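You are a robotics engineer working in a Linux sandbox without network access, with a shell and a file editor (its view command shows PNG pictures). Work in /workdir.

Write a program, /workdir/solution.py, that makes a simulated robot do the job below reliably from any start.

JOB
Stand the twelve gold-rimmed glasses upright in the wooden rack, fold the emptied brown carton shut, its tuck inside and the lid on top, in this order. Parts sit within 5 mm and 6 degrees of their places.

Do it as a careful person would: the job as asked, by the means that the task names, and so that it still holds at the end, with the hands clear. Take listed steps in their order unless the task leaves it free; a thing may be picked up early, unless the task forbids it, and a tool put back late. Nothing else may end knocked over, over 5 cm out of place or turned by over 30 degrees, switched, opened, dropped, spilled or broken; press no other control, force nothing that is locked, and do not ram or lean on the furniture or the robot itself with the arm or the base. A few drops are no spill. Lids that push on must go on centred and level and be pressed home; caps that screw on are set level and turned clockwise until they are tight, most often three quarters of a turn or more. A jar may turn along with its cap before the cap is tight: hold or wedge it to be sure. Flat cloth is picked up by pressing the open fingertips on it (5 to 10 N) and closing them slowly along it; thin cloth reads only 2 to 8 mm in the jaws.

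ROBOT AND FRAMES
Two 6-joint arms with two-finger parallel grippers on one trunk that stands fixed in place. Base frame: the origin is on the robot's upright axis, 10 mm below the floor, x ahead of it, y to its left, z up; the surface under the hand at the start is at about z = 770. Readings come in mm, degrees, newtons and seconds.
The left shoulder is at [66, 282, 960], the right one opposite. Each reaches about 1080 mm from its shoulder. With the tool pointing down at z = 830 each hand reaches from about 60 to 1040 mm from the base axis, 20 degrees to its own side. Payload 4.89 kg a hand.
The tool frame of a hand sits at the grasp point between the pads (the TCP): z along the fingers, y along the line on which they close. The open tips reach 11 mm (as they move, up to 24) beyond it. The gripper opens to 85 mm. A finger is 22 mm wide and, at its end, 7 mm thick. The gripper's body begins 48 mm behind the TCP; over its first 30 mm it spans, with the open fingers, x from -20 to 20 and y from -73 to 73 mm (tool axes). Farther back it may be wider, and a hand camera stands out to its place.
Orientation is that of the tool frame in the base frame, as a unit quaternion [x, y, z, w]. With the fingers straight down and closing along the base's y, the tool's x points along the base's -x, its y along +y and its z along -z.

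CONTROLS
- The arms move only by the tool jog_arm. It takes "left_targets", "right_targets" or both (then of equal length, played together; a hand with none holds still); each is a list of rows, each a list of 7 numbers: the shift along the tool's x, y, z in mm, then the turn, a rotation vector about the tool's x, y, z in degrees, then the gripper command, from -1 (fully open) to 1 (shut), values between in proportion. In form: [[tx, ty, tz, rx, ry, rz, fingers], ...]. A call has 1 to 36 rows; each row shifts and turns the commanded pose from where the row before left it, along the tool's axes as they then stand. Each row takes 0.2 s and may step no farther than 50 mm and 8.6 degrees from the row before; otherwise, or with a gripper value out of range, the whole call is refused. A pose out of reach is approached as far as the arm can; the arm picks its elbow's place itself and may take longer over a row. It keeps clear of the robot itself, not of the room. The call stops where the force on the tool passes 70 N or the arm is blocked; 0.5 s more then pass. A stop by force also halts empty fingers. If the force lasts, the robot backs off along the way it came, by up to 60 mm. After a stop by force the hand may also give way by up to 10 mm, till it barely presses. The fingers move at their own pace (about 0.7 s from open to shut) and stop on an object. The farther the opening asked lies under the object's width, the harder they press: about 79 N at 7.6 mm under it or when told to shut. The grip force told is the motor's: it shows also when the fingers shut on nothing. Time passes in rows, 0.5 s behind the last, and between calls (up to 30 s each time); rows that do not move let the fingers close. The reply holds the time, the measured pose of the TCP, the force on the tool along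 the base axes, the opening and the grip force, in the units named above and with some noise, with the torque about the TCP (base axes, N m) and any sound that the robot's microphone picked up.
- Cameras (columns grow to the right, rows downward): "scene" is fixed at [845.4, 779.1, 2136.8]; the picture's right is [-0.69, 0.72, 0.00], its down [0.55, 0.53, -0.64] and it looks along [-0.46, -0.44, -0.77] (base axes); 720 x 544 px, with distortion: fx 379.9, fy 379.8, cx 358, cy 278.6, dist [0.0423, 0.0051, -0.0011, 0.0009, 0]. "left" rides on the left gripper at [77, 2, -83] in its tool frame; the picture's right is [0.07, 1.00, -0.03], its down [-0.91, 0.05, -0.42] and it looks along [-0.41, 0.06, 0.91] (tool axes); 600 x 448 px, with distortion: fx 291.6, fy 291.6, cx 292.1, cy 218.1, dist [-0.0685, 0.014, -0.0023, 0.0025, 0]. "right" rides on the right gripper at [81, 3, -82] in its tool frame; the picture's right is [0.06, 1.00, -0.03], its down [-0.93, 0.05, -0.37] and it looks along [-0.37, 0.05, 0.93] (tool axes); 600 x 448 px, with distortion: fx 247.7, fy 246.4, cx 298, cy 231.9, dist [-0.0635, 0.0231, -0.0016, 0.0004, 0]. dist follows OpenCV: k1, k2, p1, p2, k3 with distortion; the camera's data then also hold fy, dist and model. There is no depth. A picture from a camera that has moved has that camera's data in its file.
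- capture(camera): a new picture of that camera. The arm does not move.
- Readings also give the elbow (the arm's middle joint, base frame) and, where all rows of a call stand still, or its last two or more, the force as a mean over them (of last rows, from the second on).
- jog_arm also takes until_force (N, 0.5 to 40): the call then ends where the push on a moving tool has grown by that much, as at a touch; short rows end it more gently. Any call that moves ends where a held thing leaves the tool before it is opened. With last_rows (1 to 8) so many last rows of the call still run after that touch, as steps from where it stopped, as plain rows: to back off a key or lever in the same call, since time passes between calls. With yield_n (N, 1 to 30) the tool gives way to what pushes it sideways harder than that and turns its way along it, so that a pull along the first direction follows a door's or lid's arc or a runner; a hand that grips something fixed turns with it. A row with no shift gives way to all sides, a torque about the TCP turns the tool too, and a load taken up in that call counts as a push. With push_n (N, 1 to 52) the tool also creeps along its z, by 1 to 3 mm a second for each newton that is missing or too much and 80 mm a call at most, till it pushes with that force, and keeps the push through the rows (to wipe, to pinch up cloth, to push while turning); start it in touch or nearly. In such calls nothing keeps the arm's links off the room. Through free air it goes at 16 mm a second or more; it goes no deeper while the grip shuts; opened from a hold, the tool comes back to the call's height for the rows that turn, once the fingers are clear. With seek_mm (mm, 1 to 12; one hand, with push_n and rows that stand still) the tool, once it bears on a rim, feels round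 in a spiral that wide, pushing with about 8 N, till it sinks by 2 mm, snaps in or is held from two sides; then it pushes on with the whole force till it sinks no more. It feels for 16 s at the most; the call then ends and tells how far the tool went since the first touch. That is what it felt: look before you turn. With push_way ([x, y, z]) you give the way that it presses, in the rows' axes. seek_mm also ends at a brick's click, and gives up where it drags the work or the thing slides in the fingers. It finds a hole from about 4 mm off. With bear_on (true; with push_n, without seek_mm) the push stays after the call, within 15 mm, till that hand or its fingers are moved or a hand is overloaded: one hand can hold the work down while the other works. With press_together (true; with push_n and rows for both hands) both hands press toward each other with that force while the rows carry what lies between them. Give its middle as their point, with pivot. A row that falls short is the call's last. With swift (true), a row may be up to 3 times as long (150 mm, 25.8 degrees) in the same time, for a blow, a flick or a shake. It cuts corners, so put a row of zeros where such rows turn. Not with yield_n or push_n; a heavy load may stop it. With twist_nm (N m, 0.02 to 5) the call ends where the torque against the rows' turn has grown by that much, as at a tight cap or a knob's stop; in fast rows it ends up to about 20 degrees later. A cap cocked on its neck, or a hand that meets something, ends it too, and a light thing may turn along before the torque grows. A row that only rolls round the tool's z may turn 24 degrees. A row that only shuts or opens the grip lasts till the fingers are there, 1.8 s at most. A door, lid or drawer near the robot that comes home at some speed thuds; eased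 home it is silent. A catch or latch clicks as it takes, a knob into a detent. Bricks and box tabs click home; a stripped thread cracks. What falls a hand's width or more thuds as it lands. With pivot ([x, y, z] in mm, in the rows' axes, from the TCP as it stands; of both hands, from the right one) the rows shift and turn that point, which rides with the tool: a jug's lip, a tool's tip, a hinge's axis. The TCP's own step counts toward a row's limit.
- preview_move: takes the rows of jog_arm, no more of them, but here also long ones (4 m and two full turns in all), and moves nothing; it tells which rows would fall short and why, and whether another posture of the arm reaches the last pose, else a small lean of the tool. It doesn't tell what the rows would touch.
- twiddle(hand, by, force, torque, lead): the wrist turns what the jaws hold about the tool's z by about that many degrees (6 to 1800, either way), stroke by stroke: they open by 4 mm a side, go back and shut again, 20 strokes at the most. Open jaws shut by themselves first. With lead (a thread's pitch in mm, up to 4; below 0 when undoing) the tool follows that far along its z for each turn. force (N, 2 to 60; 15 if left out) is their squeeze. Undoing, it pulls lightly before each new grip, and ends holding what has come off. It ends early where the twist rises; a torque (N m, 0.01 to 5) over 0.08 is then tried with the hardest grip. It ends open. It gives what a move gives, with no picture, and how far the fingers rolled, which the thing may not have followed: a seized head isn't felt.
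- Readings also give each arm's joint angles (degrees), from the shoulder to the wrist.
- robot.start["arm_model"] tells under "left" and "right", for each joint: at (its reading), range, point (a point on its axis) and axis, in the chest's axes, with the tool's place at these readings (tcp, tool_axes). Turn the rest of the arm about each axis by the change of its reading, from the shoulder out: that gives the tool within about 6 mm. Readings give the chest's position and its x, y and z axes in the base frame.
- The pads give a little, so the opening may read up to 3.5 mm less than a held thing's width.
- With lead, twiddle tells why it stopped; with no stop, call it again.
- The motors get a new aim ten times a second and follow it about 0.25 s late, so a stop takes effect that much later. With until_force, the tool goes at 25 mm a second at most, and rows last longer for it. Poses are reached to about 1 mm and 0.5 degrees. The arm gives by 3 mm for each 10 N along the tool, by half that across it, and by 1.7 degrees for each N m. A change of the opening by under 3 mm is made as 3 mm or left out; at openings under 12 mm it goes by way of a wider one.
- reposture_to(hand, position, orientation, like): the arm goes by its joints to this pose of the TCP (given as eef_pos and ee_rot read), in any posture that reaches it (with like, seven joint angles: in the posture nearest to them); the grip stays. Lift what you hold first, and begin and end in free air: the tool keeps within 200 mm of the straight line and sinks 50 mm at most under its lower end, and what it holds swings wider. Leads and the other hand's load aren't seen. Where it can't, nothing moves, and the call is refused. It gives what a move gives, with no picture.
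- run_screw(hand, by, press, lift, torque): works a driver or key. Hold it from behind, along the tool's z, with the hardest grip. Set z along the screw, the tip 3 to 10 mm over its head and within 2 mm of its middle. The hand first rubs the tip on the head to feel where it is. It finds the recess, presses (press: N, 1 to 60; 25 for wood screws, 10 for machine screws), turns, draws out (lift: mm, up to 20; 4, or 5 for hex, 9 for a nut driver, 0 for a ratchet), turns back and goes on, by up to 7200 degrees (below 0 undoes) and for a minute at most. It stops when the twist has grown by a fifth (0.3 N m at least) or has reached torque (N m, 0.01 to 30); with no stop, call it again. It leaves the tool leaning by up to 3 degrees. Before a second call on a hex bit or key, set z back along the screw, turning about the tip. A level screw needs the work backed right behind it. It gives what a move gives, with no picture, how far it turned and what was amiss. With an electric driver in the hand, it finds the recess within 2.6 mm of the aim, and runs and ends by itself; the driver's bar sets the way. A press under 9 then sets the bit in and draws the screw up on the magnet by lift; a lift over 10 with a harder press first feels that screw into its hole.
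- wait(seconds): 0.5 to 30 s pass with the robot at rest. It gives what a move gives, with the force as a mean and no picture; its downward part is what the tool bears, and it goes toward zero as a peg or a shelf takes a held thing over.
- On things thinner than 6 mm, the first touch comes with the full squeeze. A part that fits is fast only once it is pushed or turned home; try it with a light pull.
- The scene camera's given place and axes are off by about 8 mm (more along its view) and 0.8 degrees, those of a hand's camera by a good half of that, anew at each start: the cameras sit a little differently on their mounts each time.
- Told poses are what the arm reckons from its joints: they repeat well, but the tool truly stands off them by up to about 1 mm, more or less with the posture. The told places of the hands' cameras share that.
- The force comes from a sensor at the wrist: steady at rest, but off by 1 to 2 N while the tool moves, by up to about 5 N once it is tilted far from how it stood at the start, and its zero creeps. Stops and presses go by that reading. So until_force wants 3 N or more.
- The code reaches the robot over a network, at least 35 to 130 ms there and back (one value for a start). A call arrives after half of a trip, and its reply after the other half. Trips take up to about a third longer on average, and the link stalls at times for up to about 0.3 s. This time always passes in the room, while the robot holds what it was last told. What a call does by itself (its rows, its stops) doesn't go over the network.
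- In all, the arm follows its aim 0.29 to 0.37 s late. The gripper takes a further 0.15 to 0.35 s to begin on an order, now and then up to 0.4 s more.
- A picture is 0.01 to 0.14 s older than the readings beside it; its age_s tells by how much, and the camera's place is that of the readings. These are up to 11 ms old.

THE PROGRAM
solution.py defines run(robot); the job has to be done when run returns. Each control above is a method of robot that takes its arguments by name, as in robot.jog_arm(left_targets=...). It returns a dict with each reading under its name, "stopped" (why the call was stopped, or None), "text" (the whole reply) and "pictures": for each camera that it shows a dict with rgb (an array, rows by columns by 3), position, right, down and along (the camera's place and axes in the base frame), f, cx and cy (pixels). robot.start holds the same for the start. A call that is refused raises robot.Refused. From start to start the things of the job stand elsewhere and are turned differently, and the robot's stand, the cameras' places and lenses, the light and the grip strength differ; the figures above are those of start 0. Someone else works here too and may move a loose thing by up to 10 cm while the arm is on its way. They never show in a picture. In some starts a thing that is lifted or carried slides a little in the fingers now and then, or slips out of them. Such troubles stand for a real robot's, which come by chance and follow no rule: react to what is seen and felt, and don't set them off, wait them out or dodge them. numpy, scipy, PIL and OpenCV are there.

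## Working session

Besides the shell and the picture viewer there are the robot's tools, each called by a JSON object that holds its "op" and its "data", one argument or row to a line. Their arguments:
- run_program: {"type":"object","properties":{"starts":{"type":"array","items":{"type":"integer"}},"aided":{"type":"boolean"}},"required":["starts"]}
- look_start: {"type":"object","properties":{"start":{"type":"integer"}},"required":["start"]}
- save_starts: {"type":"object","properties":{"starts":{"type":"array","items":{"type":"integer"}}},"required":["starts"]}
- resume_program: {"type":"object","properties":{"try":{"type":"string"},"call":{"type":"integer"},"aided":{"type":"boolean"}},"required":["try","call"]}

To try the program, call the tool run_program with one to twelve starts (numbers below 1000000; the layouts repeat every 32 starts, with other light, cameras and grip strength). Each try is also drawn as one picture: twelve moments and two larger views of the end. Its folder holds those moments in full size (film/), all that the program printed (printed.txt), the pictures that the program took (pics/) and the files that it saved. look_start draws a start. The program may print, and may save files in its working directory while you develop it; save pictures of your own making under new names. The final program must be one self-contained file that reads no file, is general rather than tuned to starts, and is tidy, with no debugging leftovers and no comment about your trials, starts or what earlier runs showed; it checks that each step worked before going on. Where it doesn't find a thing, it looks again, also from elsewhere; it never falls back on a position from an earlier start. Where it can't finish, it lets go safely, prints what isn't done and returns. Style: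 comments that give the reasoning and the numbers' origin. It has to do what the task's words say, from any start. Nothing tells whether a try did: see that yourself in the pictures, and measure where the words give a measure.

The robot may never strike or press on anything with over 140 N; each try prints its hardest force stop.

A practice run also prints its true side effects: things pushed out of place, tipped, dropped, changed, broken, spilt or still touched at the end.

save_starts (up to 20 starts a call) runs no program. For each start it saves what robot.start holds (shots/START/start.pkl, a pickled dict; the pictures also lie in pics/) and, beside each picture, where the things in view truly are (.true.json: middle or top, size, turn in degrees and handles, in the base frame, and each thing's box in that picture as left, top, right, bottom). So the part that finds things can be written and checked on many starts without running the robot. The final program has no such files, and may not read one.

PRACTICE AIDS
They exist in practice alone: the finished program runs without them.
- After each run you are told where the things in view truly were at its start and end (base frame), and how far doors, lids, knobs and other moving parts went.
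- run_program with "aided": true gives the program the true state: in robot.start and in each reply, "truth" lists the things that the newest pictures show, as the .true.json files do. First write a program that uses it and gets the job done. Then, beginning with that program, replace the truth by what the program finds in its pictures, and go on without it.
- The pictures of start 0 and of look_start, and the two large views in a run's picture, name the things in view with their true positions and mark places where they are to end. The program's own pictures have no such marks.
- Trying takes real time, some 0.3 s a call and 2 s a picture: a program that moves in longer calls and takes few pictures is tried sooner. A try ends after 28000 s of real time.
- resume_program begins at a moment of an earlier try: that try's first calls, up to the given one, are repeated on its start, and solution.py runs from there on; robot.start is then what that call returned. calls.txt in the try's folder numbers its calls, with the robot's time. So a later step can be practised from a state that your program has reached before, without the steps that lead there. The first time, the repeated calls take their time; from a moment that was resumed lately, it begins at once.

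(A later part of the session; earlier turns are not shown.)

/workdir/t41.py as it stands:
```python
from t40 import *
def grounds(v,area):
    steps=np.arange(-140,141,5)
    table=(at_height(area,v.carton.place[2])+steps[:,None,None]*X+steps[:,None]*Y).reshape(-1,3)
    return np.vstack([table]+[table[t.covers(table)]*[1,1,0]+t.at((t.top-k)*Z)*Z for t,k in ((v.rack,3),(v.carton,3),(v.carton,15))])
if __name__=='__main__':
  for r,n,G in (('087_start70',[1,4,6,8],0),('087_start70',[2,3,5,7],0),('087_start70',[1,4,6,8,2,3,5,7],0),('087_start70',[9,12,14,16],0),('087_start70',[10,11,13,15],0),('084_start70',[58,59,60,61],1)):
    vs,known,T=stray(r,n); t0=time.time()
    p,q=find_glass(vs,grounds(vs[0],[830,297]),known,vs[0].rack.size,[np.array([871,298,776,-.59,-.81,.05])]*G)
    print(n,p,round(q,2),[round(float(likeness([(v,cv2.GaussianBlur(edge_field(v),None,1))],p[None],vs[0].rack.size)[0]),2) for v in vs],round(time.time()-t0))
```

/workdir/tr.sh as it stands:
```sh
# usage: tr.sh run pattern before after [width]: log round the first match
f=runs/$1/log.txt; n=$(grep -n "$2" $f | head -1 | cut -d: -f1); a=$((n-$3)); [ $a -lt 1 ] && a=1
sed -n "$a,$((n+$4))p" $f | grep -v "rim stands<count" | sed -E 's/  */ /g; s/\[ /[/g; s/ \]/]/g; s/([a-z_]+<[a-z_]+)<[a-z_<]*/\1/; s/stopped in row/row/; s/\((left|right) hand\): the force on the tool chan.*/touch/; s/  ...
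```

{"op": "run_program", "data": {
  "starts": [116,119,120,121,124,125,114,97,99,101],
  "aided": true
}}

```text
start 116: the program ran to its end; ended at 945 s after 395 calls; force stops 0; side effects: none; picture: runs/096_start116/film.png
truly, at the start (base frame, mm): wooden glass rack middle [673.0, -185.0, 765.0], turned -112.0 degrees; gold-rimmed shot glass middle [844.0, 138.0, 791.0], turned -104.0 degrees; gold-rimmed shot glass middle [831.0, 86.0, 791.0], turned -104.0 degrees; gold-rimmed shot glass middle [818.0, 34.0, 791.0], turned -104.0 degrees; gold-rimmed shot glass middle [805.0, -18.0, 791.0], turned -104.0 degrees; gold-rimmed shot glass middle [791.0, 151.0, 791.0], turned -104.0 degrees; gold-rimmed shot glass middle [778.0, 99.0, 791.0], turned -104.0 degrees; gold-rimmed shot glass middle [765.0, 47.0, 791.0], turned -104.0 degrees; gold-rimmed shot glass middle [752.0, -5.0, 791.0], turned -104.0 degrees; gold-rimmed shot glass middle [737.0, 164.0, 791.0], turned -104.0 degrees; gold-rimmed shot glass middle [724.0, 113.0, 791.0], turned -104.0 degrees; gold-rimmed shot glass middle [711.0, 61.0, 791.0], turned -104.0 degrees; gold-rimmed shot glass middle [698.0, 9.0, 791.0], turned -104.0 degrees; brown carton middle [771.0, 73.0, 790.0], turned -104.0 degrees; brown carton slotted tuck middle [576.0, 122.0, 768.0], turned to 40.0 degrees (shut 0.0, open 80.0); brown carton top flap middle [596.0, 117.0, 759.0], turned to 87.1 degrees (shut 0.0, open 100.0)
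truly, at the end (base frame, mm): wooden glass rack middle [588.0, 65.0, 839.0], turned 1.0 degrees; gold-rimmed shot glass middle [619.0, 65.0, 871.0], turned -14.0 degrees; gold-rimmed shot glass middle [685.0, 65.0, 871.0], turned 145.0 degrees; gold-rimmed shot glass middle [685.0, 1.0, 871.0], turned 9.0 degrees; gold-rimmed shot glass middle [554.0, 64.0, 871.0], turned 121.0 degrees; gold-rimmed shot glass middle [683.0, 131.0, 871.0], turned 144.0 degrees; gold-rimmed shot glass middle [492.0, 63.0, 871.0], turned 9.0 degrees; gold-rimmed shot glass middle [620.0, 130.0, 871.0], turned 148.0 degrees; gold-rimmed shot glass middle [622.0, 2.0, 871.0], turned 8.0 degrees; gold-rimmed shot glass middle [556.0, -1.0, 871.0], turned 8.0 degrees; gold-rimmed shot glass middle [555.0, 130.0, 871.0], turned 145.0 degrees; gold-rimmed shot glass middle [492.0, -2.0, 871.0], turned 8.0 degrees; gold-rimmed shot glass middle [490.0, 128.0, 871.0], turned 145.0 degrees; brown carton middle [610.0, 106.0, 790.0], turned -90.0 degrees; kitchen scale tare button middle [618.0, 369.0, 775.0], slid to -0.0 (shut 0.0, open 2.0); brown carton top flap middle [552.0, 106.0, 826.0], turned to -0.0 degrees (shut 0.0, open 100.0)
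truly, parts that move: brown carton slotted tuck turns from 0 (shut) to 80 (open) degrees: 40 at the start, -0.5 to 40.2 on the way, -0.1 at the end; brown carton top flap turns from 0 (shut) to 100 (open) degrees: 87.1 at the start, -0 to 91.2 on the way, -0 at the end; brown carton lid turns from 0 (shut) to 100 (open) degrees: 60 at the start, -0 to 60.6 on the way, -0 at the end; kitchen scale tare button slides from 0 (shut) to 2 (open) mm: -0 at the start, -0 to -0 on the way, -0 at the end; brown carton back wall turns from 0 (shut) to 90 (open) degrees: 40.2 at the start, 40.2 to 42.3 on the way, 42.3 at the end; brown carton front wall turns from 0 (shut) to 90 (open) degrees: 90 at the start, 90 to 90 on the way, 90 at the end
Done.

start 119: the program ran to its end; ended at 965 s after 391 calls; force stops 0; side effects: none; picture: runs/096_start119/film.png
truly, at the start (base frame, mm): wooden glass rack middle [766.0, -87.0, 767.0], turned -77.0 degrees; gold-rimmed shot glass middle [899.0, 288.0, 793.0], turned -96.0 degrees; gold-rimmed shot glass middle [893.0, 232.0, 793.0], turned -96.0 degrees; gold-rimmed shot glass middle [887.0, 177.0, 793.0], turned -96.0 degrees; gold-rimmed shot glass middle [882.0, 122.0, 793.0], turned -96.0 degrees; gold-rimmed shot glass middle [842.0, 293.0, 793.0], turned -96.0 degrees; gold-rimmed shot glass middle [836.0, 238.0, 793.0], turned -96.0 degrees; gold-rimmed shot glass middle [830.0, 183.0, 793.0], turned -96.0 degrees; gold-rimmed shot glass middle [825.0, 128.0, 793.0], turned -96.0 degrees; gold-rimmed shot glass middle [785.0, 299.0, 793.0], turned -96.0 degrees; gold-rimmed shot glass middle [779.0, 244.0, 793.0], turned -96.0 degrees; gold-rimmed shot glass middle [773.0, 189.0, 793.0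], turned -96.0 degrees; gold-rimmed shot glass middle [768.0, 133.0, 793.0], turned -96.0 degrees; brown carton middle [833.0, 211.0, 792.0], turned -96.0 degrees; kitchen scale tare button middle [684.0, 431.0, 776.0], slid to -0.0 (shut 0.0, open 2.0); brown carton slotted tuck middle [626.0, 232.0, 770.0], turned to 40.0 degrees (shut 0.0, open 80.0)
truly, at the end (base frame, mm): wooden glass rack middle [595.0, 160.0, 843.0], turned 0.0 degrees; gold-rimmed shot glass middle [628.0, 92.0, 876.0], turned -20.0 degrees; gold-rimmed shot glass middle [696.0, 93.0, 877.0], turned 142.0 degrees; gold-rimmed shot glass middle [495.0, 227.0, 876.0], turned -19.0 degrees; gold-rimmed shot glass middle [695.0, 160.0, 877.0], turned 139.0 degrees; gold-rimmed shot glass middle [562.0, 160.0, 876.0], turned 153.0 degrees; gold-rimmed shot glass middle [628.0, 160.0, 876.0], turned -7.0 degrees; gold-rimmed shot glass middle [696.0, 227.0, 877.0], turned 140.0 degrees; gold-rimmed shot glass middle [561.0, 92.0, 876.0], turned -20.0 degrees; gold-rimmed shot glass middle [495.0, 161.0, 876.0], turned -20.0 degrees; gold-rimmed shot glass middle [628.0, 228.0, 876.0], turned 141.0 degrees; gold-rimmed shot glass middle [494.0, 93.0, 876.0], turned -18.0 degrees; gold-rimmed shot glass middle [562.0, 227.0, 876.0], turned 139.0 degrees; brown carton middle [616.0, 203.0, 792.0], turned -91.0 degrees; brown carton top flap middle [556.0, 204.0, 830.0], turned to -0.0 degrees (shut 0.0, open 100.0); brown carton front wall middle [528.0, 204.0, 794.0], turned to 0.4 degrees (shut 0.0, open 90.0)
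truly, parts that move: kitchen scale tare button slides from 0 (shut) to 2 (open) mm: -0 at the start, -0 to -0 on the way, -0 at the end; brown carton slotted tuck turns from 0 (shut) to 80 (open) degrees: 40 at the start, -1.5 to 40.2 on the way, -0.8 at the end; brown carton lid turns from 0 (shut) to 100 (open) degrees: 60 at the start, -0 to 60.6 on the way, -0 at the end; brown carton front wall turns from 0 (shut) to 90 (open) degrees: 90 at the start, 0.4 to 90 on the way, 0.4 at the end; brown carton top flap turns from 0 (shut) to 100 (open) degrees: 87.1 at the start, -0 to 91.1 on the way, -0 at the end; brown carton back wall turns from 0 (shut) to 90 (open) degrees: 40.3 at the start, 40.3 to 42.4 on the way, 42.4 at the end
Done.

start 120: the program ran to its end; ended at 960 s after 391 calls; force stops 0; side effects: none; picture: runs/096_start120/film.png
truly, at the start (base frame, mm): wooden glass rack middle [759.0, -54.0, 773.0], turned -88.0 degrees; gold-rimmed shot glass middle [884.0, 298.0, 798.0], turned -94.0 degrees; gold-rimmed shot glass middle [880.0, 245.0, 798.0], turned -94.0 degrees; gold-rimmed shot glass middle [876.0, 192.0, 798.0], turned -94.0 degrees; gold-rimmed shot glass middle [872.0, 140.0, 798.0], turned -94.0 degrees; gold-rimmed shot glass middle [830.0, 302.0, 798.0], turned -94.0 degrees; gold-rimmed shot glass middle [826.0, 249.0, 798.0], turned -94.0 degrees; gold-rimmed shot glass middle [821.0, 197.0, 798.0], turned -94.0 degrees; gold-rimmed shot glass middle [817.0, 144.0, 798.0], turned -94.0 degrees; gold-rimmed shot glass middle [775.0, 306.0, 798.0], turned -94.0 degrees; gold-rimmed shot glass middle [771.0, 254.0, 798.0], turned -94.0 degrees; gold-rimmed shot glass middle [767.0, 201.0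, 798.0], turned -94.0 degrees; gold-rimmed shot glass middle [763.0, 148.0, 798.0], turned -94.0 degrees; brown carton middle [824.0, 223.0, 797.0], turned -94.0 degrees; kitchen scale tare button middle [617.0, 442.0, 782.0], slid to -0.0 (shut 0.0, open 2.0); kitchen scale middle [689.0, 514.0, 772.0], turned -78.0 degrees
truly, at the end (base frame, mm): wooden glass rack middle [615.0, 165.0, 846.0], turned 0.0 degrees; gold-rimmed shot glass middle [519.0, 230.0, 877.0], turned -7.0 degrees; gold-rimmed shot glass middle [711.0, 101.0, 877.0], turned 140.0 degrees; gold-rimmed shot glass middle [648.0, 165.0, 877.0], turned -4.0 degrees; gold-rimmed shot glass middle [710.0, 165.0, 877.0], turned 139.0 degrees; gold-rimmed shot glass middle [583.0, 165.0, 877.0], turned 141.0 degrees; gold-rimmed shot glass middle [645.0, 102.0, 877.0], turned -7.0 degrees; gold-rimmed shot glass middle [711.0, 229.0, 877.0], turned 141.0 degrees; gold-rimmed shot glass middle [519.0, 167.0, 877.0], turned -7.0 degrees; gold-rimmed shot glass middle [582.0, 101.0, 877.0], turned -7.0 degrees; gold-rimmed shot glass middle [647.0, 229.0, 877.0], turned 138.0 degrees; gold-rimmed shot glass middle [519.0, 103.0, 877.0], turned -7.0 degrees; gold-rimmed shot glass middle [584.0, 228.0, 877.0], turned 138.0 degrees; brown carton middle [636.0, 206.0, 797.0], turned -90.0 degrees; brown carton top flap middle [579.0, 206.0, 833.0], turned to -0.0 degrees (shut 0.0, open 100.0); brown carton front wall middle [552.0, 206.0, 799.0], turned to 0.4 degrees (shut 0.0, open 90.0)
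truly, parts that move: kitchen scale tare button slides from 0 (shut) to 2 (open) mm: -0 at the start, -0 to -0 on the way, -0 at the end; brown carton slotted tuck turns from 0 (shut) to 80 (open) degrees: 40 at the start, -0.6 to 40.2 on the way, 1.3 at the end; brown carton top flap turns from 0 (shut) to 100 (open) degrees: 87.1 at the start, -0 to 91.2 on the way, -0 at the end; brown carton lid turns from 0 (shut) to 100 (open) degrees: 60 at the start, -0 to 60.6 on the way, -0 at the end; brown carton front wall turns from 0 (shut) to 90 (open) degrees: 90 at the start, 0.4 to 90 on the way, 0.4 at the end; brown carton back wall turns from 0 (shut) to 90 (open) degrees: 40.2 at the start, 40.2 to 42.3 on the way, 42.3 at the end
Done.

start 121: the program ran to its end; ended at 955 s after 391 calls; force stops 0; side effects: none; picture: runs/096_start121/film.png
truly, at the start (base frame, mm): wooden glass rack middle [735.0, -43.0, 762.0], turned -78.0 degrees; gold-rimmed shot glass middle [861.0, 314.0, 788.0], turned -96.0 degrees; gold-rimmed shot glass middle [855.0, 260.0, 788.0], turned -96.0 degrees; gold-rimmed shot glass middle [850.0, 206.0, 788.0], turned -96.0 degrees; gold-rimmed shot glass middle [845.0, 152.0, 788.0], turned -96.0 degrees; gold-rimmed shot glass middle [805.0, 320.0, 788.0], turned -96.0 degrees; gold-rimmed shot glass middle [800.0, 266.0, 788.0], turned -96.0 degrees; gold-rimmed shot glass middle [795.0, 212.0, 788.0], turned -96.0 degrees; gold-rimmed shot glass middle [789.0, 158.0, 788.0], turned -96.0 degrees; gold-rimmed shot glass middle [750.0, 325.0, 788.0], turned -96.0 degrees; gold-rimmed shot glass middle [744.0, 271.0, 788.0], turned -96.0 degrees; gold-rimmed shot glass middle [739.0, 217.0,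 788.0], turned -96.0 degrees; gold-rimmed shot glass middle [734.0, 163.0, 788.0], turned -96.0 degrees; brown carton middle [797.0, 239.0, 787.0], turned -96.0 degrees; brown carton slotted tuck middle [595.0, 259.0, 765.0], turned to 40.0 degrees (shut 0.0, open 80.0); brown carton top flap middle [615.0, 257.0, 756.0], turned to 87.1 degrees (shut 0.0, open 100.0)
truly, at the end (base frame, mm): wooden glass rack middle [614.0, 194.0, 837.0], turned 0.0 degrees; gold-rimmed shot glass middle [647.0, 130.0, 869.0], turned -17.0 degrees; gold-rimmed shot glass middle [711.0, 131.0, 869.0], turned 142.0 degrees; gold-rimmed shot glass middle [514.0, 259.0, 869.0], turned -17.0 degrees; gold-rimmed shot glass middle [711.0, 197.0, 869.0], turned 141.0 degrees; gold-rimmed shot glass middle [582.0, 194.0, 869.0], turned 153.0 degrees; gold-rimmed shot glass middle [646.0, 195.0, 869.0], turned -5.0 degrees; gold-rimmed shot glass middle [711.0, 262.0, 869.0], turned 141.0 degrees; gold-rimmed shot glass middle [583.0, 128.0, 869.0], turned -18.0 degrees; gold-rimmed shot glass middle [515.0, 195.0, 869.0], turned -16.0 degrees; gold-rimmed shot glass middle [647.0, 261.0, 869.0], turned 139.0 degrees; gold-rimmed shot glass middle [516.0, 128.0, 869.0], turned -17.0 degrees; gold-rimmed shot glass middle [582.0, 259.0, 869.0], turned 142.0 degrees; brown carton middle [636.0, 238.0, 787.0], turned -90.0 degrees; brown carton top flap middle [578.0, 238.0, 824.0], turned to -0.0 degrees (shut 0.0, open 100.0); brown carton front wall middle [550.0, 238.0, 789.0], turned to 0.4 degrees (shut 0.0, open 90.0)
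truly, parts that move: brown carton slotted tuck turns from 0 (shut) to 80 (open) degrees: 40 at the start, -0.1 to 40.2 on the way, 1 at the end; brown carton top flap turns from 0 (shut) to 100 (open) degrees: 87.1 at the start, -0 to 91.7 on the way, -0 at the end; brown carton lid turns from 0 (shut) to 100 (open) degrees: 60 at the start, -0 to 60.7 on the way, -0 at the end; brown carton back wall turns from 0 (shut) to 90 (open) degrees: 40.2 at the start, 40.2 to 42.4 on the way, 42.4 at the end; brown carton front wall turns from 0 (shut) to 90 (open) degrees: 90 at the start, 0.4 to 90 on the way, 0.4 at the end; kitchen scale tare button slides from 0 (shut) to 2 (open) mm: -0 at the start, -0 to -0 on the way, -0 at the end
Done.

start 124: the program ran to its end; ended at 947 s after 394 calls; force stops 0; side effects: none; picture: runs/096_start124/film.png
truly, at the start (base frame, mm): wooden glass rack middle [687.0, -115.0, 776.0], turned -80.0 degrees; gold-rimmed shot glass middle [836.0, 233.0, 800.0], turned -82.0 degrees; gold-rimmed shot glass middle [842.0, 184.0, 800.0], turned -82.0 degrees; gold-rimmed shot glass middle [849.0, 136.0, 800.0], turned -82.0 degrees; gold-rimmed shot glass middle [855.0, 87.0, 800.0], turned -82.0 degrees; gold-rimmed shot glass middle [785.0, 226.0, 800.0], turned -82.0 degrees; gold-rimmed shot glass middle [792.0, 178.0, 800.0], turned -82.0 degrees; gold-rimmed shot glass middle [798.0, 129.0, 800.0], turned -82.0 degrees; gold-rimmed shot glass middle [805.0, 80.0, 800.0], turned -82.0 degrees; gold-rimmed shot glass middle [735.0, 220.0, 800.0], turned -82.0 degrees; gold-rimmed shot glass middle [742.0, 171.0, 800.0], turned -82.0 degrees; gold-rimmed shot glass middle [748.0, 122.0, 800.0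], turned -82.0 degrees; gold-rimmed shot glass middle [755.0, 73.0, 800.0], turned -82.0 degrees; brown carton middle [795.0, 153.0, 799.0], turned -82.0 degrees; brown carton slotted tuck middle [612.0, 129.0, 779.0], turned to 40.0 degrees (shut 0.0, open 80.0); brown carton top flap middle [631.0, 131.0, 771.0], turned to 87.0 degrees (shut 0.0, open 100.0)
truly, at the end (base frame, mm): wooden glass rack middle [624.0, 81.0, 844.0], turned 9.0 degrees; gold-rimmed shot glass middle [662.0, 28.0, 874.0], turned 5.0 degrees; gold-rimmed shot glass middle [721.0, 37.0, 874.0], turned 149.0 degrees; gold-rimmed shot glass middle [653.0, 86.0, 874.0], turned 8.0 degrees; gold-rimmed shot glass middle [713.0, 95.0, 874.0], turned 148.0 degrees; gold-rimmed shot glass middle [594.0, 75.0, 873.0], turned 151.0 degrees; gold-rimmed shot glass middle [527.0, 127.0, 873.0], turned 7.0 degrees; gold-rimmed shot glass middle [703.0, 153.0, 874.0], turned 150.0 degrees; gold-rimmed shot glass middle [604.0, 19.0, 873.0], turned 6.0 degrees; gold-rimmed shot glass middle [536.0, 68.0, 873.0], turned 6.0 degrees; gold-rimmed shot glass middle [644.0, 144.0, 874.0], turned 150.0 degrees; gold-rimmed shot glass middle [545.0, 10.0, 873.0], turned 6.0 degrees; gold-rimmed shot glass middle [586.0, 135.0, 873.0], turned 149.0 degrees; brown carton middle [638.0, 124.0, 799.0], turned -81.0 degrees; brown carton top flap middle [585.0, 116.0, 833.0], turned to -0.0 degrees (shut 0.0, open 100.0); kitchen scale tare button middle [604.0, 417.0, 787.0], slid to -0.0 (shut 0.0, open 2.0)
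truly, parts that move: brown carton slotted tuck turns from 0 (shut) to 80 (open) degrees: 40 at the start, 0.1 to 40.1 on the way, 1.6 at the end; brown carton top flap turns from 0 (shut) to 100 (open) degrees: 87 at the start, -0 to 91.2 on the way, -0 at the end; brown carton lid turns from 0 (shut) to 100 (open) degrees: 60 at the start, -0 to 60.5 on the way, -0 at the end; kitchen scale tare button slides from 0 (shut) to 2 (open) mm: -0 at the start, -0 to -0 on the way, -0 at the end; brown carton front wall turns from 0 (shut) to 90 (open) degrees: 90 at the start, 90 to 90 on the way, 90 at the end; brown carton back wall turns from 0 (shut) to 90 (open) degrees: 40.1 at the start, 40.1 to 41.9 on the way, 41.9 at the end
Done.

start 125: the program ran to its end; ended at 1571 s after 654 calls; force stops 0; side effects: none; picture: runs/096_start125/film.png
truly, at the start (base frame, mm): wooden glass rack middle [756.0, -96.0, 768.0], turned -104.0 degrees; gold-rimmed shot glass middle [897.0, 255.0, 794.0], turned -99.0 degrees; gold-rimmed shot glass middle [889.0, 201.0, 794.0], turned -99.0 degrees; gold-rimmed shot glass middle [880.0, 147.0, 794.0], turned -99.0 degrees; gold-rimmed shot glass middle [871.0, 92.0, 794.0], turned -99.0 degrees; gold-rimmed shot glass middle [841.0, 264.0, 794.0], turned -99.0 degrees; gold-rimmed shot glass middle [833.0, 210.0, 794.0], turned -99.0 degrees; gold-rimmed shot glass middle [824.0, 156.0, 794.0], turned -99.0 degrees; gold-rimmed shot glass middle [815.0, 101.0, 794.0], turned -99.0 degrees; gold-rimmed shot glass middle [785.0, 273.0, 794.0], turned -99.0 degrees; gold-rimmed shot glass middle [777.0, 219.0, 794.0], turned -99.0 degrees; gold-rimmed shot glass middle [768.0, 164.0, 794.0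], turned -99.0 degrees; gold-rimmed shot glass middle [759.0, 110.0, 794.0], turned -99.0 degrees; brown carton middle [828.0, 183.0, 793.0], turned -99.0 degrees; brown carton slotted tuck middle [624.0, 215.0, 771.0], turned to 40.0 degrees (shut 0.0, open 80.0); brown carton top flap middle [645.0, 212.0, 762.0], turned to 87.1 degrees (shut 0.0, open 100.0)
truly, at the end (base frame, mm): wooden glass rack middle [756.0, -96.0, 768.0], turned -104.0 degrees; gold-rimmed shot glass middle [764.0, -64.0, 801.0], turned -99.0 degrees; gold-rimmed shot glass middle [889.0, 204.0, 794.0], turned -99.0 degrees; gold-rimmed shot glass middle [668.0, -177.0, 801.0], turned -99.0 degrees; gold-rimmed shot glass middle [869.0, 96.0, 794.0], turned -99.0 degrees; gold-rimmed shot glass middle [798.0, -208.0, 801.0], turned 40.0 degrees; gold-rimmed shot glass middle [780.0, 1.0, 801.0], turned -98.0 degrees; gold-rimmed shot glass middle [812.0, -144.0, 801.0], turned 38.0 degrees; gold-rimmed shot glass middle [684.0, -113.0, 801.0], turned -99.0 degrees; gold-rimmed shot glass middle [700.0, -48.0, 801.0], turned -99.0 degrees; gold-rimmed shot glass middle [827.0, -80.0, 801.0], turned 45.0 degrees; gold-rimmed shot glass middle [716.0, 17.0, 801.0], turned -99.0 degrees; gold-rimmed shot glass middle [843.0, -15.0, 801.0], turned 37.0 degrees; brown carton middle [829.0, 184.0, 793.0], turned -99.0 degrees; brown carton slotted tuck middle [624.0, 217.0, 769.0], turned to 40.2 degrees (shut 0.0, open 80.0); kitchen scale tare button middle [609.0, 425.0, 777.0], slid to -0.0 (shut 0.0, open 2.0)
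truly, parts that move: brown carton slotted tuck turns from 0 (shut) to 80 (open) degrees: 40 at the start, 40 to 40.2 on the way, 40.2 at the end; brown carton top flap turns from 0 (shut) to 100 (open) degrees: 87.1 at the start, 87.1 to 88.9 on the way, 88.9 at the end; brown carton lid turns from 0 (shut) to 100 (open) degrees: 60 at the start, 60 to 60.6 on the way, 60.6 at the end; brown carton front wall turns from 0 (shut) to 90 (open) degrees: 90 at the start, 90 to 90 on the way, 90 at the end; kitchen scale tare button slides from 0 (shut) to 2 (open) mm: -0 at the start, -0 to -0 on the way, -0 at the end; brown carton back wall turns from 0 (shut) to 90 (open) degrees: 40.2 at the start, 40.2 to 42.2 on the way, 42.2 at the end; spare carton top flap turns from 0 (shut) to 100 (open) degrees: -0 at the start, -0 to -0 on the way, -0 at the end; spare carton front wall turns from 0 (shut) to 90 (open) degrees: -0 at the start, -0 to -0 on the way, -0 at the end
Trouble: stopped in row 6 (left hand): the held thing left the tool; the commanded pose is now the measured one
Trouble: a glass was not found
Trouble: a glass was not found
Trouble: a glass was not found
Not done: 2 of the glasses are not in the rack; the carton is not shut

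start 114: the program ran to its end; ended at 1033 s after 429 calls; force stops 0; side effects: none; picture: runs/096_start114/film.png
truly, at the start (base frame, mm): wooden glass rack middle [783.0, -129.0, 766.0], turned -65.0 degrees; gold-rimmed shot glass middle [922.0, 238.0, 790.0], turned -99.0 degrees; gold-rimmed shot glass middle [914.0, 187.0, 790.0], turned -99.0 degrees; gold-rimmed shot glass middle [905.0, 136.0, 790.0], turned -99.0 degrees; gold-rimmed shot glass middle [897.0, 85.0, 790.0], turned -99.0 degrees; gold-rimmed shot glass middle [869.0, 247.0, 790.0], turned -99.0 degrees; gold-rimmed shot glass middle [861.0, 196.0, 790.0], turned -99.0 degrees; gold-rimmed shot glass middle [852.0, 144.0, 790.0], turned -99.0 degrees; gold-rimmed shot glass middle [844.0, 93.0, 790.0], turned -99.0 degrees; gold-rimmed shot glass middle [817.0, 255.0, 790.0], turned -99.0 degrees; gold-rimmed shot glass middle [808.0, 204.0, 790.0], turned -99.0 degrees; gold-rimmed shot glass middle [800.0, 153.0, 790.0], turned -99.0 degrees; gold-rimmed shot glass middle [791.0, 102.0, 790.0], turned -99.0 degrees; brown carton middle [857.0, 170.0, 789.0], turned -99.0 degrees; brown carton slotted tuck middle [665.0, 202.0, 769.0], turned to 40.0 degrees (shut 0.0, open 80.0); brown carton top flap middle [684.0, 198.0, 760.0], turned to 87.1 degrees (shut 0.0, open 100.0)
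truly, at the end (base frame, mm): wooden glass rack middle [599.0, 113.0, 837.0], turned 0.0 degrees; gold-rimmed shot glass middle [630.0, 50.0, 868.0], turned -34.0 degrees; gold-rimmed shot glass middle [693.0, 50.0, 868.0], turned 139.0 degrees; gold-rimmed shot glass middle [631.0, 112.0, 868.0], turned -7.0 degrees; gold-rimmed shot glass middle [567.0, 113.0, 868.0], turned 167.0 degrees; gold-rimmed shot glass middle [694.0, 112.0, 868.0], turned 138.0 degrees; gold-rimmed shot glass middle [507.0, 176.0, 868.0], turned -34.0 degrees; gold-rimmed shot glass middle [570.0, 175.0, 868.0], turned 138.0 degrees; gold-rimmed shot glass middle [567.0, 51.0, 868.0], turned -35.0 degrees; gold-rimmed shot glass middle [506.0, 114.0, 868.0], turned -35.0 degrees; gold-rimmed shot glass middle [632.0, 175.0, 868.0], turned 138.0 degrees; gold-rimmed shot glass middle [506.0, 51.0, 868.0], turned -34.0 degrees; gold-rimmed shot glass middle [694.0, 175.0, 868.0], turned 140.0 degrees; brown carton middle [622.0, 154.0, 789.0], turned -90.0 degrees; brown carton top flap middle [567.0, 155.0, 825.0], turned to -0.0 degrees (shut 0.0, open 100.0); brown carton front wall middle [540.0, 155.0, 792.0], turned to 0.4 degrees (shut 0.0, open 90.0)
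truly, parts that move: brown carton slotted tuck turns from 0 (shut) to 80 (open) degrees: 40 at the start, -0.5 to 40 on the way, 0.2 at the end; brown carton top flap turns from 0 (shut) to 100 (open) degrees: 87.1 at the start, -0 to 91.1 on the way, -0 at the end; brown carton lid turns from 0 (shut) to 100 (open) degrees: 60 at the start, -0 to 60.6 on the way, -0 at the end; brown carton back wall turns from 0 (shut) to 90 (open) degrees: 40.1 at the start, 40.1 to 42.3 on the way, 42.3 at the end; brown carton front wall turns from 0 (shut) to 90 (open) degrees: 90 at the start, 0.4 to 90 on the way, 0.4 at the end; kitchen scale tare button slides from 0 (shut) to 2 (open) mm: -0 at the start, -0 to -0 on the way, -0 at the end
Trouble: the fingers did not get into the rack's pockets
Done.

start 97: the program ran to its end; ended at 999 s after 411 calls; force stops 0; side effects: none; picture: runs/096_start97/film.png
truly, at the start (base frame, mm): wooden glass rack middle [757.0, -52.0, 770.0], turned -94.0 degrees; gold-rimmed shot glass middle [911.0, 290.0, 795.0], turned -107.0 degrees; gold-rimmed shot glass middle [896.0, 241.0, 795.0], turned -107.0 degrees; gold-rimmed shot glass middle [880.0, 191.0, 795.0], turned -107.0 degrees; gold-rimmed shot glass middle [864.0, 141.0, 795.0], turned -107.0 degrees; gold-rimmed shot glass middle [860.0, 306.0, 795.0], turned -107.0 degrees; gold-rimmed shot glass middle [845.0, 257.0, 795.0], turned -107.0 degrees; gold-rimmed shot glass middle [829.0, 207.0, 795.0], turned -107.0 degrees; gold-rimmed shot glass middle [813.0, 157.0, 795.0], turned -107.0 degrees; gold-rimmed shot glass middle [809.0, 322.0, 795.0], turned -107.0 degrees; gold-rimmed shot glass middle [794.0, 273.0, 795.0], turned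 -107.0 degrees; gold-rimmed shot glass middle [778.0, 223.0, 795.0], turned -107.0 degrees; gold-rimmed shot glass middle [762.0, 173.0, 795.0], turned -107.0 degrees; brown carton middle [837.0, 232.0, 794.0], turned -107.0 degrees; kitchen scale tare button middle [705.0, 450.0, 780.0], slid to -0.0 (shut 0.0, open 2.0); brown carton slotted tuck middle [651.0, 290.0, 773.0], turned to 40.0 degrees (shut 0.0, open 80.0)
truly, at the end (base frame, mm): wooden glass rack middle [619.0, 169.0, 841.0], turned 0.0 degrees; gold-rimmed shot glass middle [712.0, 109.0, 873.0], turned -13.0 degrees; gold-rimmed shot glass middle [712.0, 172.0, 873.0], turned 142.0 degrees; gold-rimmed shot glass middle [650.0, 169.0, 873.0], turned -17.0 degrees; gold-rimmed shot glass middle [587.0, 168.0, 872.0], turned 140.0 degrees; gold-rimmed shot glass middle [712.0, 231.0, 873.0], turned 140.0 degrees; gold-rimmed shot glass middle [650.0, 109.0, 873.0], turned -14.0 degrees; gold-rimmed shot glass middle [649.0, 233.0, 873.0], turned 140.0 degrees; gold-rimmed shot glass middle [525.0, 171.0, 872.0], turned -13.0 degrees; gold-rimmed shot glass middle [587.0, 108.0, 872.0], turned -14.0 degrees; gold-rimmed shot glass middle [586.0, 233.0, 873.0], turned 139.0 degrees; gold-rimmed shot glass middle [526.0, 107.0, 872.0], turned -14.0 degrees; gold-rimmed shot glass middle [523.0, 233.0, 872.0], turned 144.0 degrees; brown carton middle [641.0, 211.0, 794.0], turned -90.0 degrees; brown carton top flap middle [585.0, 211.0, 829.0], turned to -0.0 degrees (shut 0.0, open 100.0); brown carton front wall middle [559.0, 211.0, 796.0], turned to 0.4 degrees (shut 0.0, open 90.0)
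truly, parts that move: kitchen scale tare button slides from 0 (shut) to 2 (open) mm: -0 at the start, -0 to -0 on the way, -0 at the end; brown carton slotted tuck turns from 0 (shut) to 80 (open) degrees: 40 at the start, -0.4 to 40.2 on the way, 3.1 at the end; brown carton front wall turns from 0 (shut) to 90 (open) degrees: 90 at the start, 0.4 to 90 on the way, 0.4 at the end; brown carton top flap turns from 0 (shut) to 100 (open) degrees: 87.1 at the start, -0 to 92.1 on the way, -0 at the end; brown carton lid turns from 0 (shut) to 100 (open) degrees: 60 at the start, -0 to 60.6 on the way, -0 at the end; brown carton back wall turns from 0 (shut) to 90 (open) degrees: 40.1 at the start, 40.1 to 42.2 on the way, 42.2 at the end
Done.

start 99: the program ran to its end; ended at 1044 s after 433 calls; force stops 0; side effects: none; picture: runs/096_start99/film.png
truly, at the start (base frame, mm): wooden glass rack middle [670.0, -179.0, 762.0], turned -96.0 degrees; gold-rimmed shot glass middle [841.0, 163.0, 789.0], turned -94.0 degrees; gold-rimmed shot glass middle [838.0, 108.0, 789.0], turned -94.0 degrees; gold-rimmed shot glass middle [834.0, 52.0, 789.0], turned -94.0 degrees; gold-rimmed shot glass middle [831.0, -3.0, 789.0], turned -94.0 degrees; gold-rimmed shot glass middle [784.0, 167.0, 789.0], turned -94.0 degrees; gold-rimmed shot glass middle [781.0, 111.0, 789.0], turned -94.0 degrees; gold-rimmed shot glass middle [777.0, 56.0, 789.0], turned -94.0 degrees; gold-rimmed shot glass middle [774.0, 0.0, 789.0], turned -94.0 degrees; gold-rimmed shot glass middle [727.0, 170.0, 789.0], turned -94.0 degrees; gold-rimmed shot glass middle [724.0, 115.0, 789.0], turned -94.0 degrees; gold-rimmed shot glass middle [720.0, 59.0, 789.0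], turned -94.0 degrees; gold-rimmed shot glass middle [717.0, 4.0, 789.0], turned -94.0 degrees; brown carton middle [779.0, 84.0, 787.0], turned -94.0 degrees; kitchen scale tare button middle [612.0, 327.0, 771.0], slid to -0.0 (shut 0.0, open 2.0); brown carton slotted tuck middle [571.0, 97.0, 765.0], turned to 40.0 degrees (shut 0.0, open 80.0)
truly, at the end (base frame, mm): wooden glass rack middle [572.0, 59.0, 838.0], turned 0.0 degrees; gold-rimmed shot glass middle [472.0, 127.0, 871.0], turned 2.0 degrees; gold-rimmed shot glass middle [671.0, -9.0, 872.0], turned 139.0 degrees; gold-rimmed shot glass middle [604.0, 59.0, 872.0], turned -3.0 degrees; gold-rimmed shot glass middle [671.0, 57.0, 872.0], turned 138.0 degrees; gold-rimmed shot glass middle [538.0, 60.0, 872.0], turned 136.0 degrees; gold-rimmed shot glass middle [604.0, -8.0, 872.0], turned 2.0 degrees; gold-rimmed shot glass middle [672.0, 127.0, 872.0], turned 141.0 degrees; gold-rimmed shot glass middle [471.0, 60.0, 871.0], turned 2.0 degrees; gold-rimmed shot glass middle [537.0, -7.0, 871.0], turned 1.0 degrees; gold-rimmed shot glass middle [605.0, 125.0, 872.0], turned 140.0 degrees; gold-rimmed shot glass middle [471.0, -5.0, 871.0], turned 2.0 degrees; gold-rimmed shot glass middle [538.0, 128.0, 872.0], turned 139.0 degrees; brown carton middle [596.0, 102.0, 787.0], turned -91.0 degrees; kitchen scale tare button middle [612.0, 327.0, 771.0], slid to -0.0 (shut 0.0, open 2.0); brown carton top flap middle [536.0, 103.0, 825.0], turned to -0.0 degrees (shut 0.0, open 100.0)
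truly, parts that move: kitchen scale tare button slides from 0 (shut) to 2 (open) mm: -0 at the start, -0 to -0 on the way, -0 at the end; brown carton slotted tuck turns from 0 (shut) to 80 (open) degrees: 40 at the start, -1.2 to 40.2 on the way, 0.9 at the end; brown carton lid turns from 0 (shut) to 100 (open) degrees: 60 at the start, -0 to 60.6 on the way, -0 at the end; brown carton front wall turns from 0 (shut) to 90 (open) degrees: 90 at the start, 90 to 90 on the way, 90 at the end; brown carton top flap turns from 0 (shut) to 100 (open) degrees: 87.1 at the start, -0 to 91.3 on the way, -0 at the end; brown carton back wall turns from 0 (shut) to 90 (open) degrees: 40.3 at the start, 40.3 to 42.4 on the way, 42.4 at the end
Trouble: stopped in row 7 (left hand): the held thing left the tool; the commanded pose is now the measured one
Done.

start 101: the program ran to its end; ended at 943 s after 390 calls; force stops 0; side effects: none; picture: runs/096_start101/film.png
truly, at the start (base frame, mm): wooden glass rack middle [678.0, -113.0, 778.0], turned -87.0 degrees; gold-rimmed shot glass middle [837.0, 233.0, 802.0], turned -89.0 degrees; gold-rimmed shot glass middle [837.0, 183.0, 802.0], turned -89.0 degrees; gold-rimmed shot glass middle [838.0, 133.0, 802.0], turned -89.0 degrees; gold-rimmed shot glass middle [839.0, 83.0, 802.0], turned -89.0 degrees; gold-rimmed shot glass middle [785.0, 232.0, 802.0], turned -89.0 degrees; gold-rimmed shot glass middle [786.0, 182.0, 802.0], turned -89.0 degrees; gold-rimmed shot glass middle [786.0, 132.0, 802.0], turned -89.0 degrees; gold-rimmed shot glass middle [787.0, 82.0, 802.0], turned -89.0 degrees; gold-rimmed shot glass middle [733.0, 232.0, 802.0], turned -89.0 degrees; gold-rimmed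 shot glass middle [734.0, 182.0, 802.0], turned -89.0 degrees; gold-rimmed shot glass middle [735.0, 131.0, 802.0], turned -89.0 degrees; gold-rimmed shot glass middle [735.0, 81.0, 802.0], turned -89.0 degrees; brown carton middle [786.0, 157.0, 801.0], turned -89.0 degrees; kitchen scale tare button middle [603.0, 420.0, 788.0], slid to -0.0 (shut 0.0, open 2.0); kitchen scale middle [689.0, 475.0, 778.0], turned -90.0 degrees
truly, at the end (base frame, mm): wooden glass rack middle [616.0, 91.0, 847.0], turned 1.0 degrees; gold-rimmed shot glass middle [524.0, 150.0, 877.0], turned -2.0 degrees; gold-rimmed shot glass middle [707.0, 31.0, 877.0], turned 141.0 degrees; gold-rimmed shot glass middle [646.0, 32.0, 877.0], turned -1.0 degrees; gold-rimmed shot glass middle [704.0, 93.0, 877.0], turned 140.0 degrees; gold-rimmed shot glass middle [584.0, 90.0, 877.0], turned 139.0 degrees; gold-rimmed shot glass middle [646.0, 91.0, 877.0], turned 3.0 degrees; gold-rimmed shot glass middle [705.0, 152.0, 877.0], turned 140.0 degrees; gold-rimmed shot glass middle [525.0, 88.0, 877.0], turned -1.0 degrees; gold-rimmed shot glass middle [587.0, 31.0, 877.0], turned -1.0 degrees; gold-rimmed shot glass middle [645.0, 152.0, 877.0], turned 141.0 degrees; gold-rimmed shot glass middle [525.0, 30.0, 877.0], turned -1.0 degrees; gold-rimmed shot glass middle [584.0, 152.0, 877.0], turned 140.0 degrees; brown carton middle [635.0, 132.0, 801.0], turned -89.0 degrees; brown carton top flap middle [581.0, 131.0, 835.0], turned to -0.0 degrees (shut 0.0, open 100.0); kitchen scale tare button middle [603.0, 420.0, 788.0], slid to -0.0 (shut 0.0, open 2.0)
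truly, parts that move: kitchen scale tare button slides from 0 (shut) to 2 (open) mm: -0 at the start, -0 to -0 on the way, -0 at the end; brown carton lid turns from 0 (shut) to 100 (open) degrees: 60 at the start, -0 to 60.4 on the way, -0 at the end; brown carton slotted tuck turns from 0 (shut) to 80 (open) degrees: 40 at the start, -0.4 to 40.1 on the way, -0.3 at the end; brown carton front wall turns from 0 (shut) to 90 (open) degrees: 90 at the start, 0.4 to 90 on the way, 0.4 at the end; brown carton top flap turns from 0 (shut) to 100 (open) degrees: 87 at the start, -0 to 91.1 on the way, -0 at the end; brown carton back wall turns from 0 (shut) to 90 (open) degrees: 40.1 at the start, 40.1 to 41.8 on the way, 41.8 at the end
Done.
```

```bash
cd /workdir && ./tr.sh 096_start125 TROUBLE 14 6; grep -n "glass n\|== \|TROUBLE" runs/096_start125/log.txt | tail -n +11 | head -24 | cut -c1-140; echo; ./tr.sh 096_start114 TROUBLE 8 2
```

```text
 rim stands<stand_in_rack at [797.2 -208.1 834.7] off [1. 0.1 0.] q1.00
c229 r t500 turn_into_rack<rack_upturned [419.7 -320.6 1000.9] e [-0.3 -0.6 0.9] F [0.3 0.1 0.1] gap 57.1 
== rack_upturned () after call 229
c230 l t505 look<approach [866.8 99.2 886.6] e [-0.5 -0.2 -0.3] F [2.5 1.8 0.8] gap 46.1 
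c231 CAP 48 left look<approach C[829,184,793]-99/0 clid=60.5 bwall=42.0
 fit carton[773.2 -60.4 758.4] -13.5 1.070 q0.41 seen0.58
c232 l t507 look_at<locate [713.6 308.5 939.1] e [0.1 -0.1 0.4] F [3.7 2.7 0.6] gap 46.1 
c233 CAP 49 left look<look_at C[829,184,793]-99/0 fwall=90.0 stuck=40.2
 fit carton[828.7 184.2 758.4] -8.9 1.070 q1.00 seen0.99
c234 l t511 look<approach [866.9 100.5 887.6] e [0. -0. 0.7] F [2.8 2.7 1.] gap 46.1 
c235 CAP 50 left look<approach C[829,184,793]-99/0 clid=60.5 bwall=42.0
c236 l t516 make_room<rack_upturned [866.8 99.8 841.4] e [-0.1 -0.7 5.3] F [3.5 0.2 10.7] gap 42.0 
c237 l t518 grip<make_room [867.3 100. 841.3] e [0.4 -0.5 5.2] F [4.6 1.1 11.5] gap 40.8 
c238 l t519 feel<make_room [867.2 100.1 904.2] e [174.1 -82.8 -15.9] F [2.4 2.8 0.2] gap 36.4 row 6 (left hand): the held thing left the tool; the com
!! TROUBLE rack_upturned Trouble('row 6 (left hand): the held thing left the tool; the commanded pose is now the measured one')
== recover () after call 238
c239 l t522 grip<release [866.3 99.5 904.5] e [-0.9 -0.6 0.3] F [2.6 2.7 0.7] gap 46.4 
c240 l t523 free<free_hands [849.7 121.9 932.2] e [-0.6 -0.7 -0.4] F [3.1 1.6 0.] gap 46.4 
c241 l t528 free<free_hands [499.5 299.2 999.6] e [-0.5 -0.8 -0.4] F [1.5 0.3 1.] gap 46.4 
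c242 r t529 free<free_hands [420.2 -320.4 1041.1] e [0.3 -0.1 0.2] F [-0.4 -0.1 -0.3] gap 57.1 
c243 r t530 free<free_hands [420.1 -320.3 999.6] e [0.1 -0.3 -0.4] F [-0.5 -0.4 0.3] gap 57.1 
351:== rack_upturned () after call 229
363:!! TROUBLE rack_upturned Trouble('stopped in row 6 (left hand): the held thing left the tool; the commanded pose is now the measured one
364:== recover () after call 238
403:    glass n4 [887.6 150.1 818.4] [-98.4  17.9   1.1] q0.32 true (59, 180)
412:    glass n8 [868.9  95.5 792.5] [  -1.9    0.7 -100. ] q0.27 true (2, 180)
421:    glass n12 [869.   95.8 792.7] [  -2.1    0.7 -100. ] q0.23 true (1, 180)
431:    glass n4 [ 745.  -127.1  795.5] [ 16.6   2.7 -98.6] q0.32 true (63, 0)
440:    glass n8 [ 744.4 -128.   802.1] [  9.4  -0.1 -99.6] q0.23 true (62, 0)
449:    glass n12 [ 745.5 -127.9  801.4] [  7.8  -0.5 -99.7] q0.22 true (63, 0)
459:    glass n4 [786.4 274.7 785.2] [-97.2   9.8  21.3] q0.30 true (125, 180)
468:    glass n8 [879.2 197.9 838.1] [16.5 97.7 13.8] q0.23 true (46, 180)
477:    glass n12 [879.4 197.8 837.9] [16.7 97.7 13.5] q0.21 true (45, 180)
487:    glass n4 [ 727.9 -256.5  777.7] [-97.   15.4  18.7] q0.36 true (88, 0)
496:    glass n8 [ 729.  -257.5  777.9] [-98.    5.   19.4] q0.28 true (88, 0)
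505:    glass n12 [ 728.  -258.4  777.8] [-98.2   3.   18.4] q0.28 true (89, 0)
515:    glass n4 [399.9 301.  787.6] [-82.1   3.3  57. ] q0.26 true (425, 0)
524:    glass n8 [705.9 343.4 788.5] [-12.8  87.   47.6] q0.16 true (230, 180)
533:    glass n12 [711.1 352.4 777.5] [ -7.9 -98.3  16.7] q0.18 true (232, 180)
535:!! TROUBLE recover Trouble('a glass was not found')
536:== recover () after call 376
574:    glass n4 [617.5 418.6 777.8] [-98.4   1.3 -17.9] q0.31 true (346, 180)
583:    glass n8 [623.3 420.4 776.9] [-98.6  12.  -11.6] q0.15 true (343, 180)
592:    glass n12 [627.2 419.3 777.3] [99.1  8.5 10.6] q0.18 true (339, 180)
602:    glass n4 [ 744.5 -127.4  797.3] [ 15.9   2.3 -98.7] q0.34 true (62, 0)

c40 l t91 bring_in_reach<unpack [499.6 299.4 998.8] e [-0.4 -0.6 -1.2] F [-0.5 0.4 0.3] gap 13.9 
== take_rack () after call 40
c41 r t95 look<approach [781.8 -129.3 897.6] e [-0.9 0.1 -0.3] F [-0.8 -0.1 0.1] gap 44.9 
c42 CAP 16 right look<approach C[824,155,789]-99/0 stuck=2.4
 fit rack[782.6 -129.4 756.6] 25.2 1.009 q0.96 seen0.87
c43 r t97 feel<take_rack [783.3 -129.3 866.7] e [0.7 0.1 -0.1] F [0. 0.2 0.] gap 44.9 
c44 r t100 feel<take_rack [783.8 -129.3 802.1] e [1.2 0.1 0.3] F [0.2 0.6 0.9] gap 44.9 
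c45 r t102 feel<take_rack [783.7 -129.6 795.8] e [1.1 -0.2 16.] F [-1.2 0.4 0.9] gap 44.9 row 6 touch
!! TROUBLE take_rack Trouble("the fingers did not get into the rack's pockets")
== recover () after call 45
c46 r t103 free<free_hands [783.4 -129.3 835.6] e [-0.5 0.3 -0.2] F [-0.2 -0.1 -0.2] gap 44.9 
```

```bash
cd /workdir && cat t45.py; cat dv.py; sed -n '394,403p;451,459p' runs/096_start125/log.txt | grep CAP | cut -c1-60; ./tr.sh 096_start99 TROUBLE 3 0;  grep -n "glass n" runs/096_start99/log.txt | cut -c1-140
```

```text
import os; os.environ['OMP_NUM_THREADS']=os.environ['OPENBLAS_NUM_THREADS']='1'
import dv
from t41 import *
cv2.setNumThreads(1)
cases=pickle.load(open('v/cases.pkl','rb'))
if len(sys.argv)>2: exec(sys.argv[2])
for c in cases[int(sys.argv[1])::2]:
    vs,known,T=stray(c['run'],c['n'][:8]); p0=np.array(c['t']['centre']); g=grounds(vs[0],p0+[-40,0,0]); size=vs[0].rack.size; o=f"{c['run'][-7:]} {c['t']['tilt']:3}"; G=[]
    known=[np.r_[k,Z][:6] for k in known]+[np.r_[t['centre'],Z] for t in T if np.linalg.norm(t['centre']-p0)>20]
    for m in (4,8,9):
        t0=time.time(); p,q=find_glass(vs[:m],g,np.array(known+G*(m==9)),size,G); G=[p]
        o+=f" | d{np.linalg.norm(p[:3]-p0):3.0f} t{np.degrees(np.arccos(p[5])):3.0f} q{q:.2f}"
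    print(o,p[:3].round(),round(time.time()-t0),flush=True)
import glob,pickle,time,sys,json,os
for f in sorted(glob.glob('/workdir/src/[a-c]_*.py')): exec(open(f).read())
np.set_printoptions(precision=2,suppress=True,linewidth=200)
def cap(run,n):
    f=glob.glob(f'/workdir/runs/{run}/cap{n:03d}_*.pkl')[0]; d=pickle.load(open(f,'rb')); h=f.split('_')[-1][:-4]; l=d['last']
    if d['pic']['rgb'].ndim<3: d['pic']['rgb']=cv2.imdecode(d['pic']['rgb'],1)
    v=View(d['pic'],d.get('mount',np.zeros(6)),np.array(l[h+'_eef_pos']),Rotation.from_quat(l[h+'_ee_rot']).as_matrix(),l[h+'_finger_gap'])
    v.h=h; v.truth=d['truth']; v.name=f'{f.split("/")[-2]} {n}'; v.last=l
    v.rack,v.carton=[t and k(*t) for k,t in zip((Rack,Carton),d.get('things',(None,None)))]
    return v
def tags(run): return {int(l.split()[2]):l.split()[4] for l in open(glob.glob(f'/workdir/runs/{run}/log.txt')[0]) if ' CAP ' in l}
def draw(v,pts=(),crop=None,img=None):
    im=cv2.resize(v.picture['rgb'][:,:,::-1] if img is None else img,None,fx=2,fy=2,interpolation=cv2.INTER_CUBIC)
    for P in pts:
        for p in v.project(np.atleast_2d(P)): cv2.circle(im,tuple(np.round((p*2+.5)*4).astype(int)),5,(255,255,0),-1,cv2.LINE_AA,2)
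    if crop is not None:
        c=v.project(np.array(crop[0]))*2; im=cv2.getRectSubPix(im,(crop[1]*2,crop[1]*2),tuple(np.clip(c,0,[1199,895])))
    cv2.putText(im,v.name,(5,20),0,.6,(0,255,255),2)
    return im
def gray(a,lo,hi): return cv2.cvtColor(np.uint8(np.clip((a-lo)/(hi-lo),0,1)*255),cv2.COLOR_GRAY2BGR)
def sheet(ims,cols=3,s=.5,out='a'):
    ims=[cv2.resize(i,None,fx=s,fy=s,interpolation=cv2.INTER_AREA) for i in ims]
    H=max(i.shape[0] for i in ims);W=max(i.shape[1] for i in ims); rows=(len(ims)+cols-1)//cols
    M=np.zeros((H*rows,W*cols,3),np.uint8)
    for k,i in enumerate(ims): M[k//cols*H:k//cols*H+i.shape[0],k%cols*W:k%cols*W+i.shape[1]]=i
    cv2.imwrite(f'/workdir/v/{out}.png',M)
if __name__=='__main__' and sys.argv[0].endswith('dv.py'):
    ims=[]
    for a in sys.argv[3:]:
        if a.isdigit(): ims.append(draw(cap(run,int(a))))
        else: run=a
    sheet(ims,int(sys.argv[2]),float(sys.argv[1])/2)
c253 CAP 54 left look<look_at<look_for_one<recover C[829,184
c255 CAP 55 left look<look_at<look_for_one<recover C[829,184
c257 CAP 56 left look<look_at<look_for_one<recover C[829,184
c259 CAP 57 left look<look_at<look_for_one<recover C[829,184
c303 CAP 78 left look<look_at<look_for_one<recover C[829,184
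c305 CAP 79 left look<look_at<look_for_one<recover C[829,184
c307 CAP 80 left look<look_at<look_for_one<recover C[829,184
c309 CAP 81 left look<look_at<look_for_one<recover C[829,184
c211 l t456 feel<take_by_foot [756.5 175.7 825.3] e [0. 0. 0.1] F [0. -1.7 0.7] gap 56.0 
c212 l t457 grip<take_by_foot [756.4 175.7 825.4] e [-0.1 0. 0.2] F [-0.1 -1.7 0.8] gap 42.3 
c213 l t459 arrive<hand_over [756.5 175.9 913.2] e [276.5 116.1 56.] F [-0.1 -1.9 0.] gap 37.5 row 7 (left hand): the held thing left the tool; the co
!! TROUBLE rack_upturned Trouble('row 7 (left hand): the held thing left the tool; the commanded pose is now the measured one')
371:    glass n4 [755.9 168.7 787.4] [   1.3   -0.7 -100. ] q0.54 true (2, 180)
380:    glass n8 [756.1 168.5 787.2] [   1.1   -0.5 -100. ] q0.47 true (2, 180)
389:    glass n12 [756.1 168.  787.1] [   1.5   -1.3 -100. ] q0.53 true (2, 180)
```

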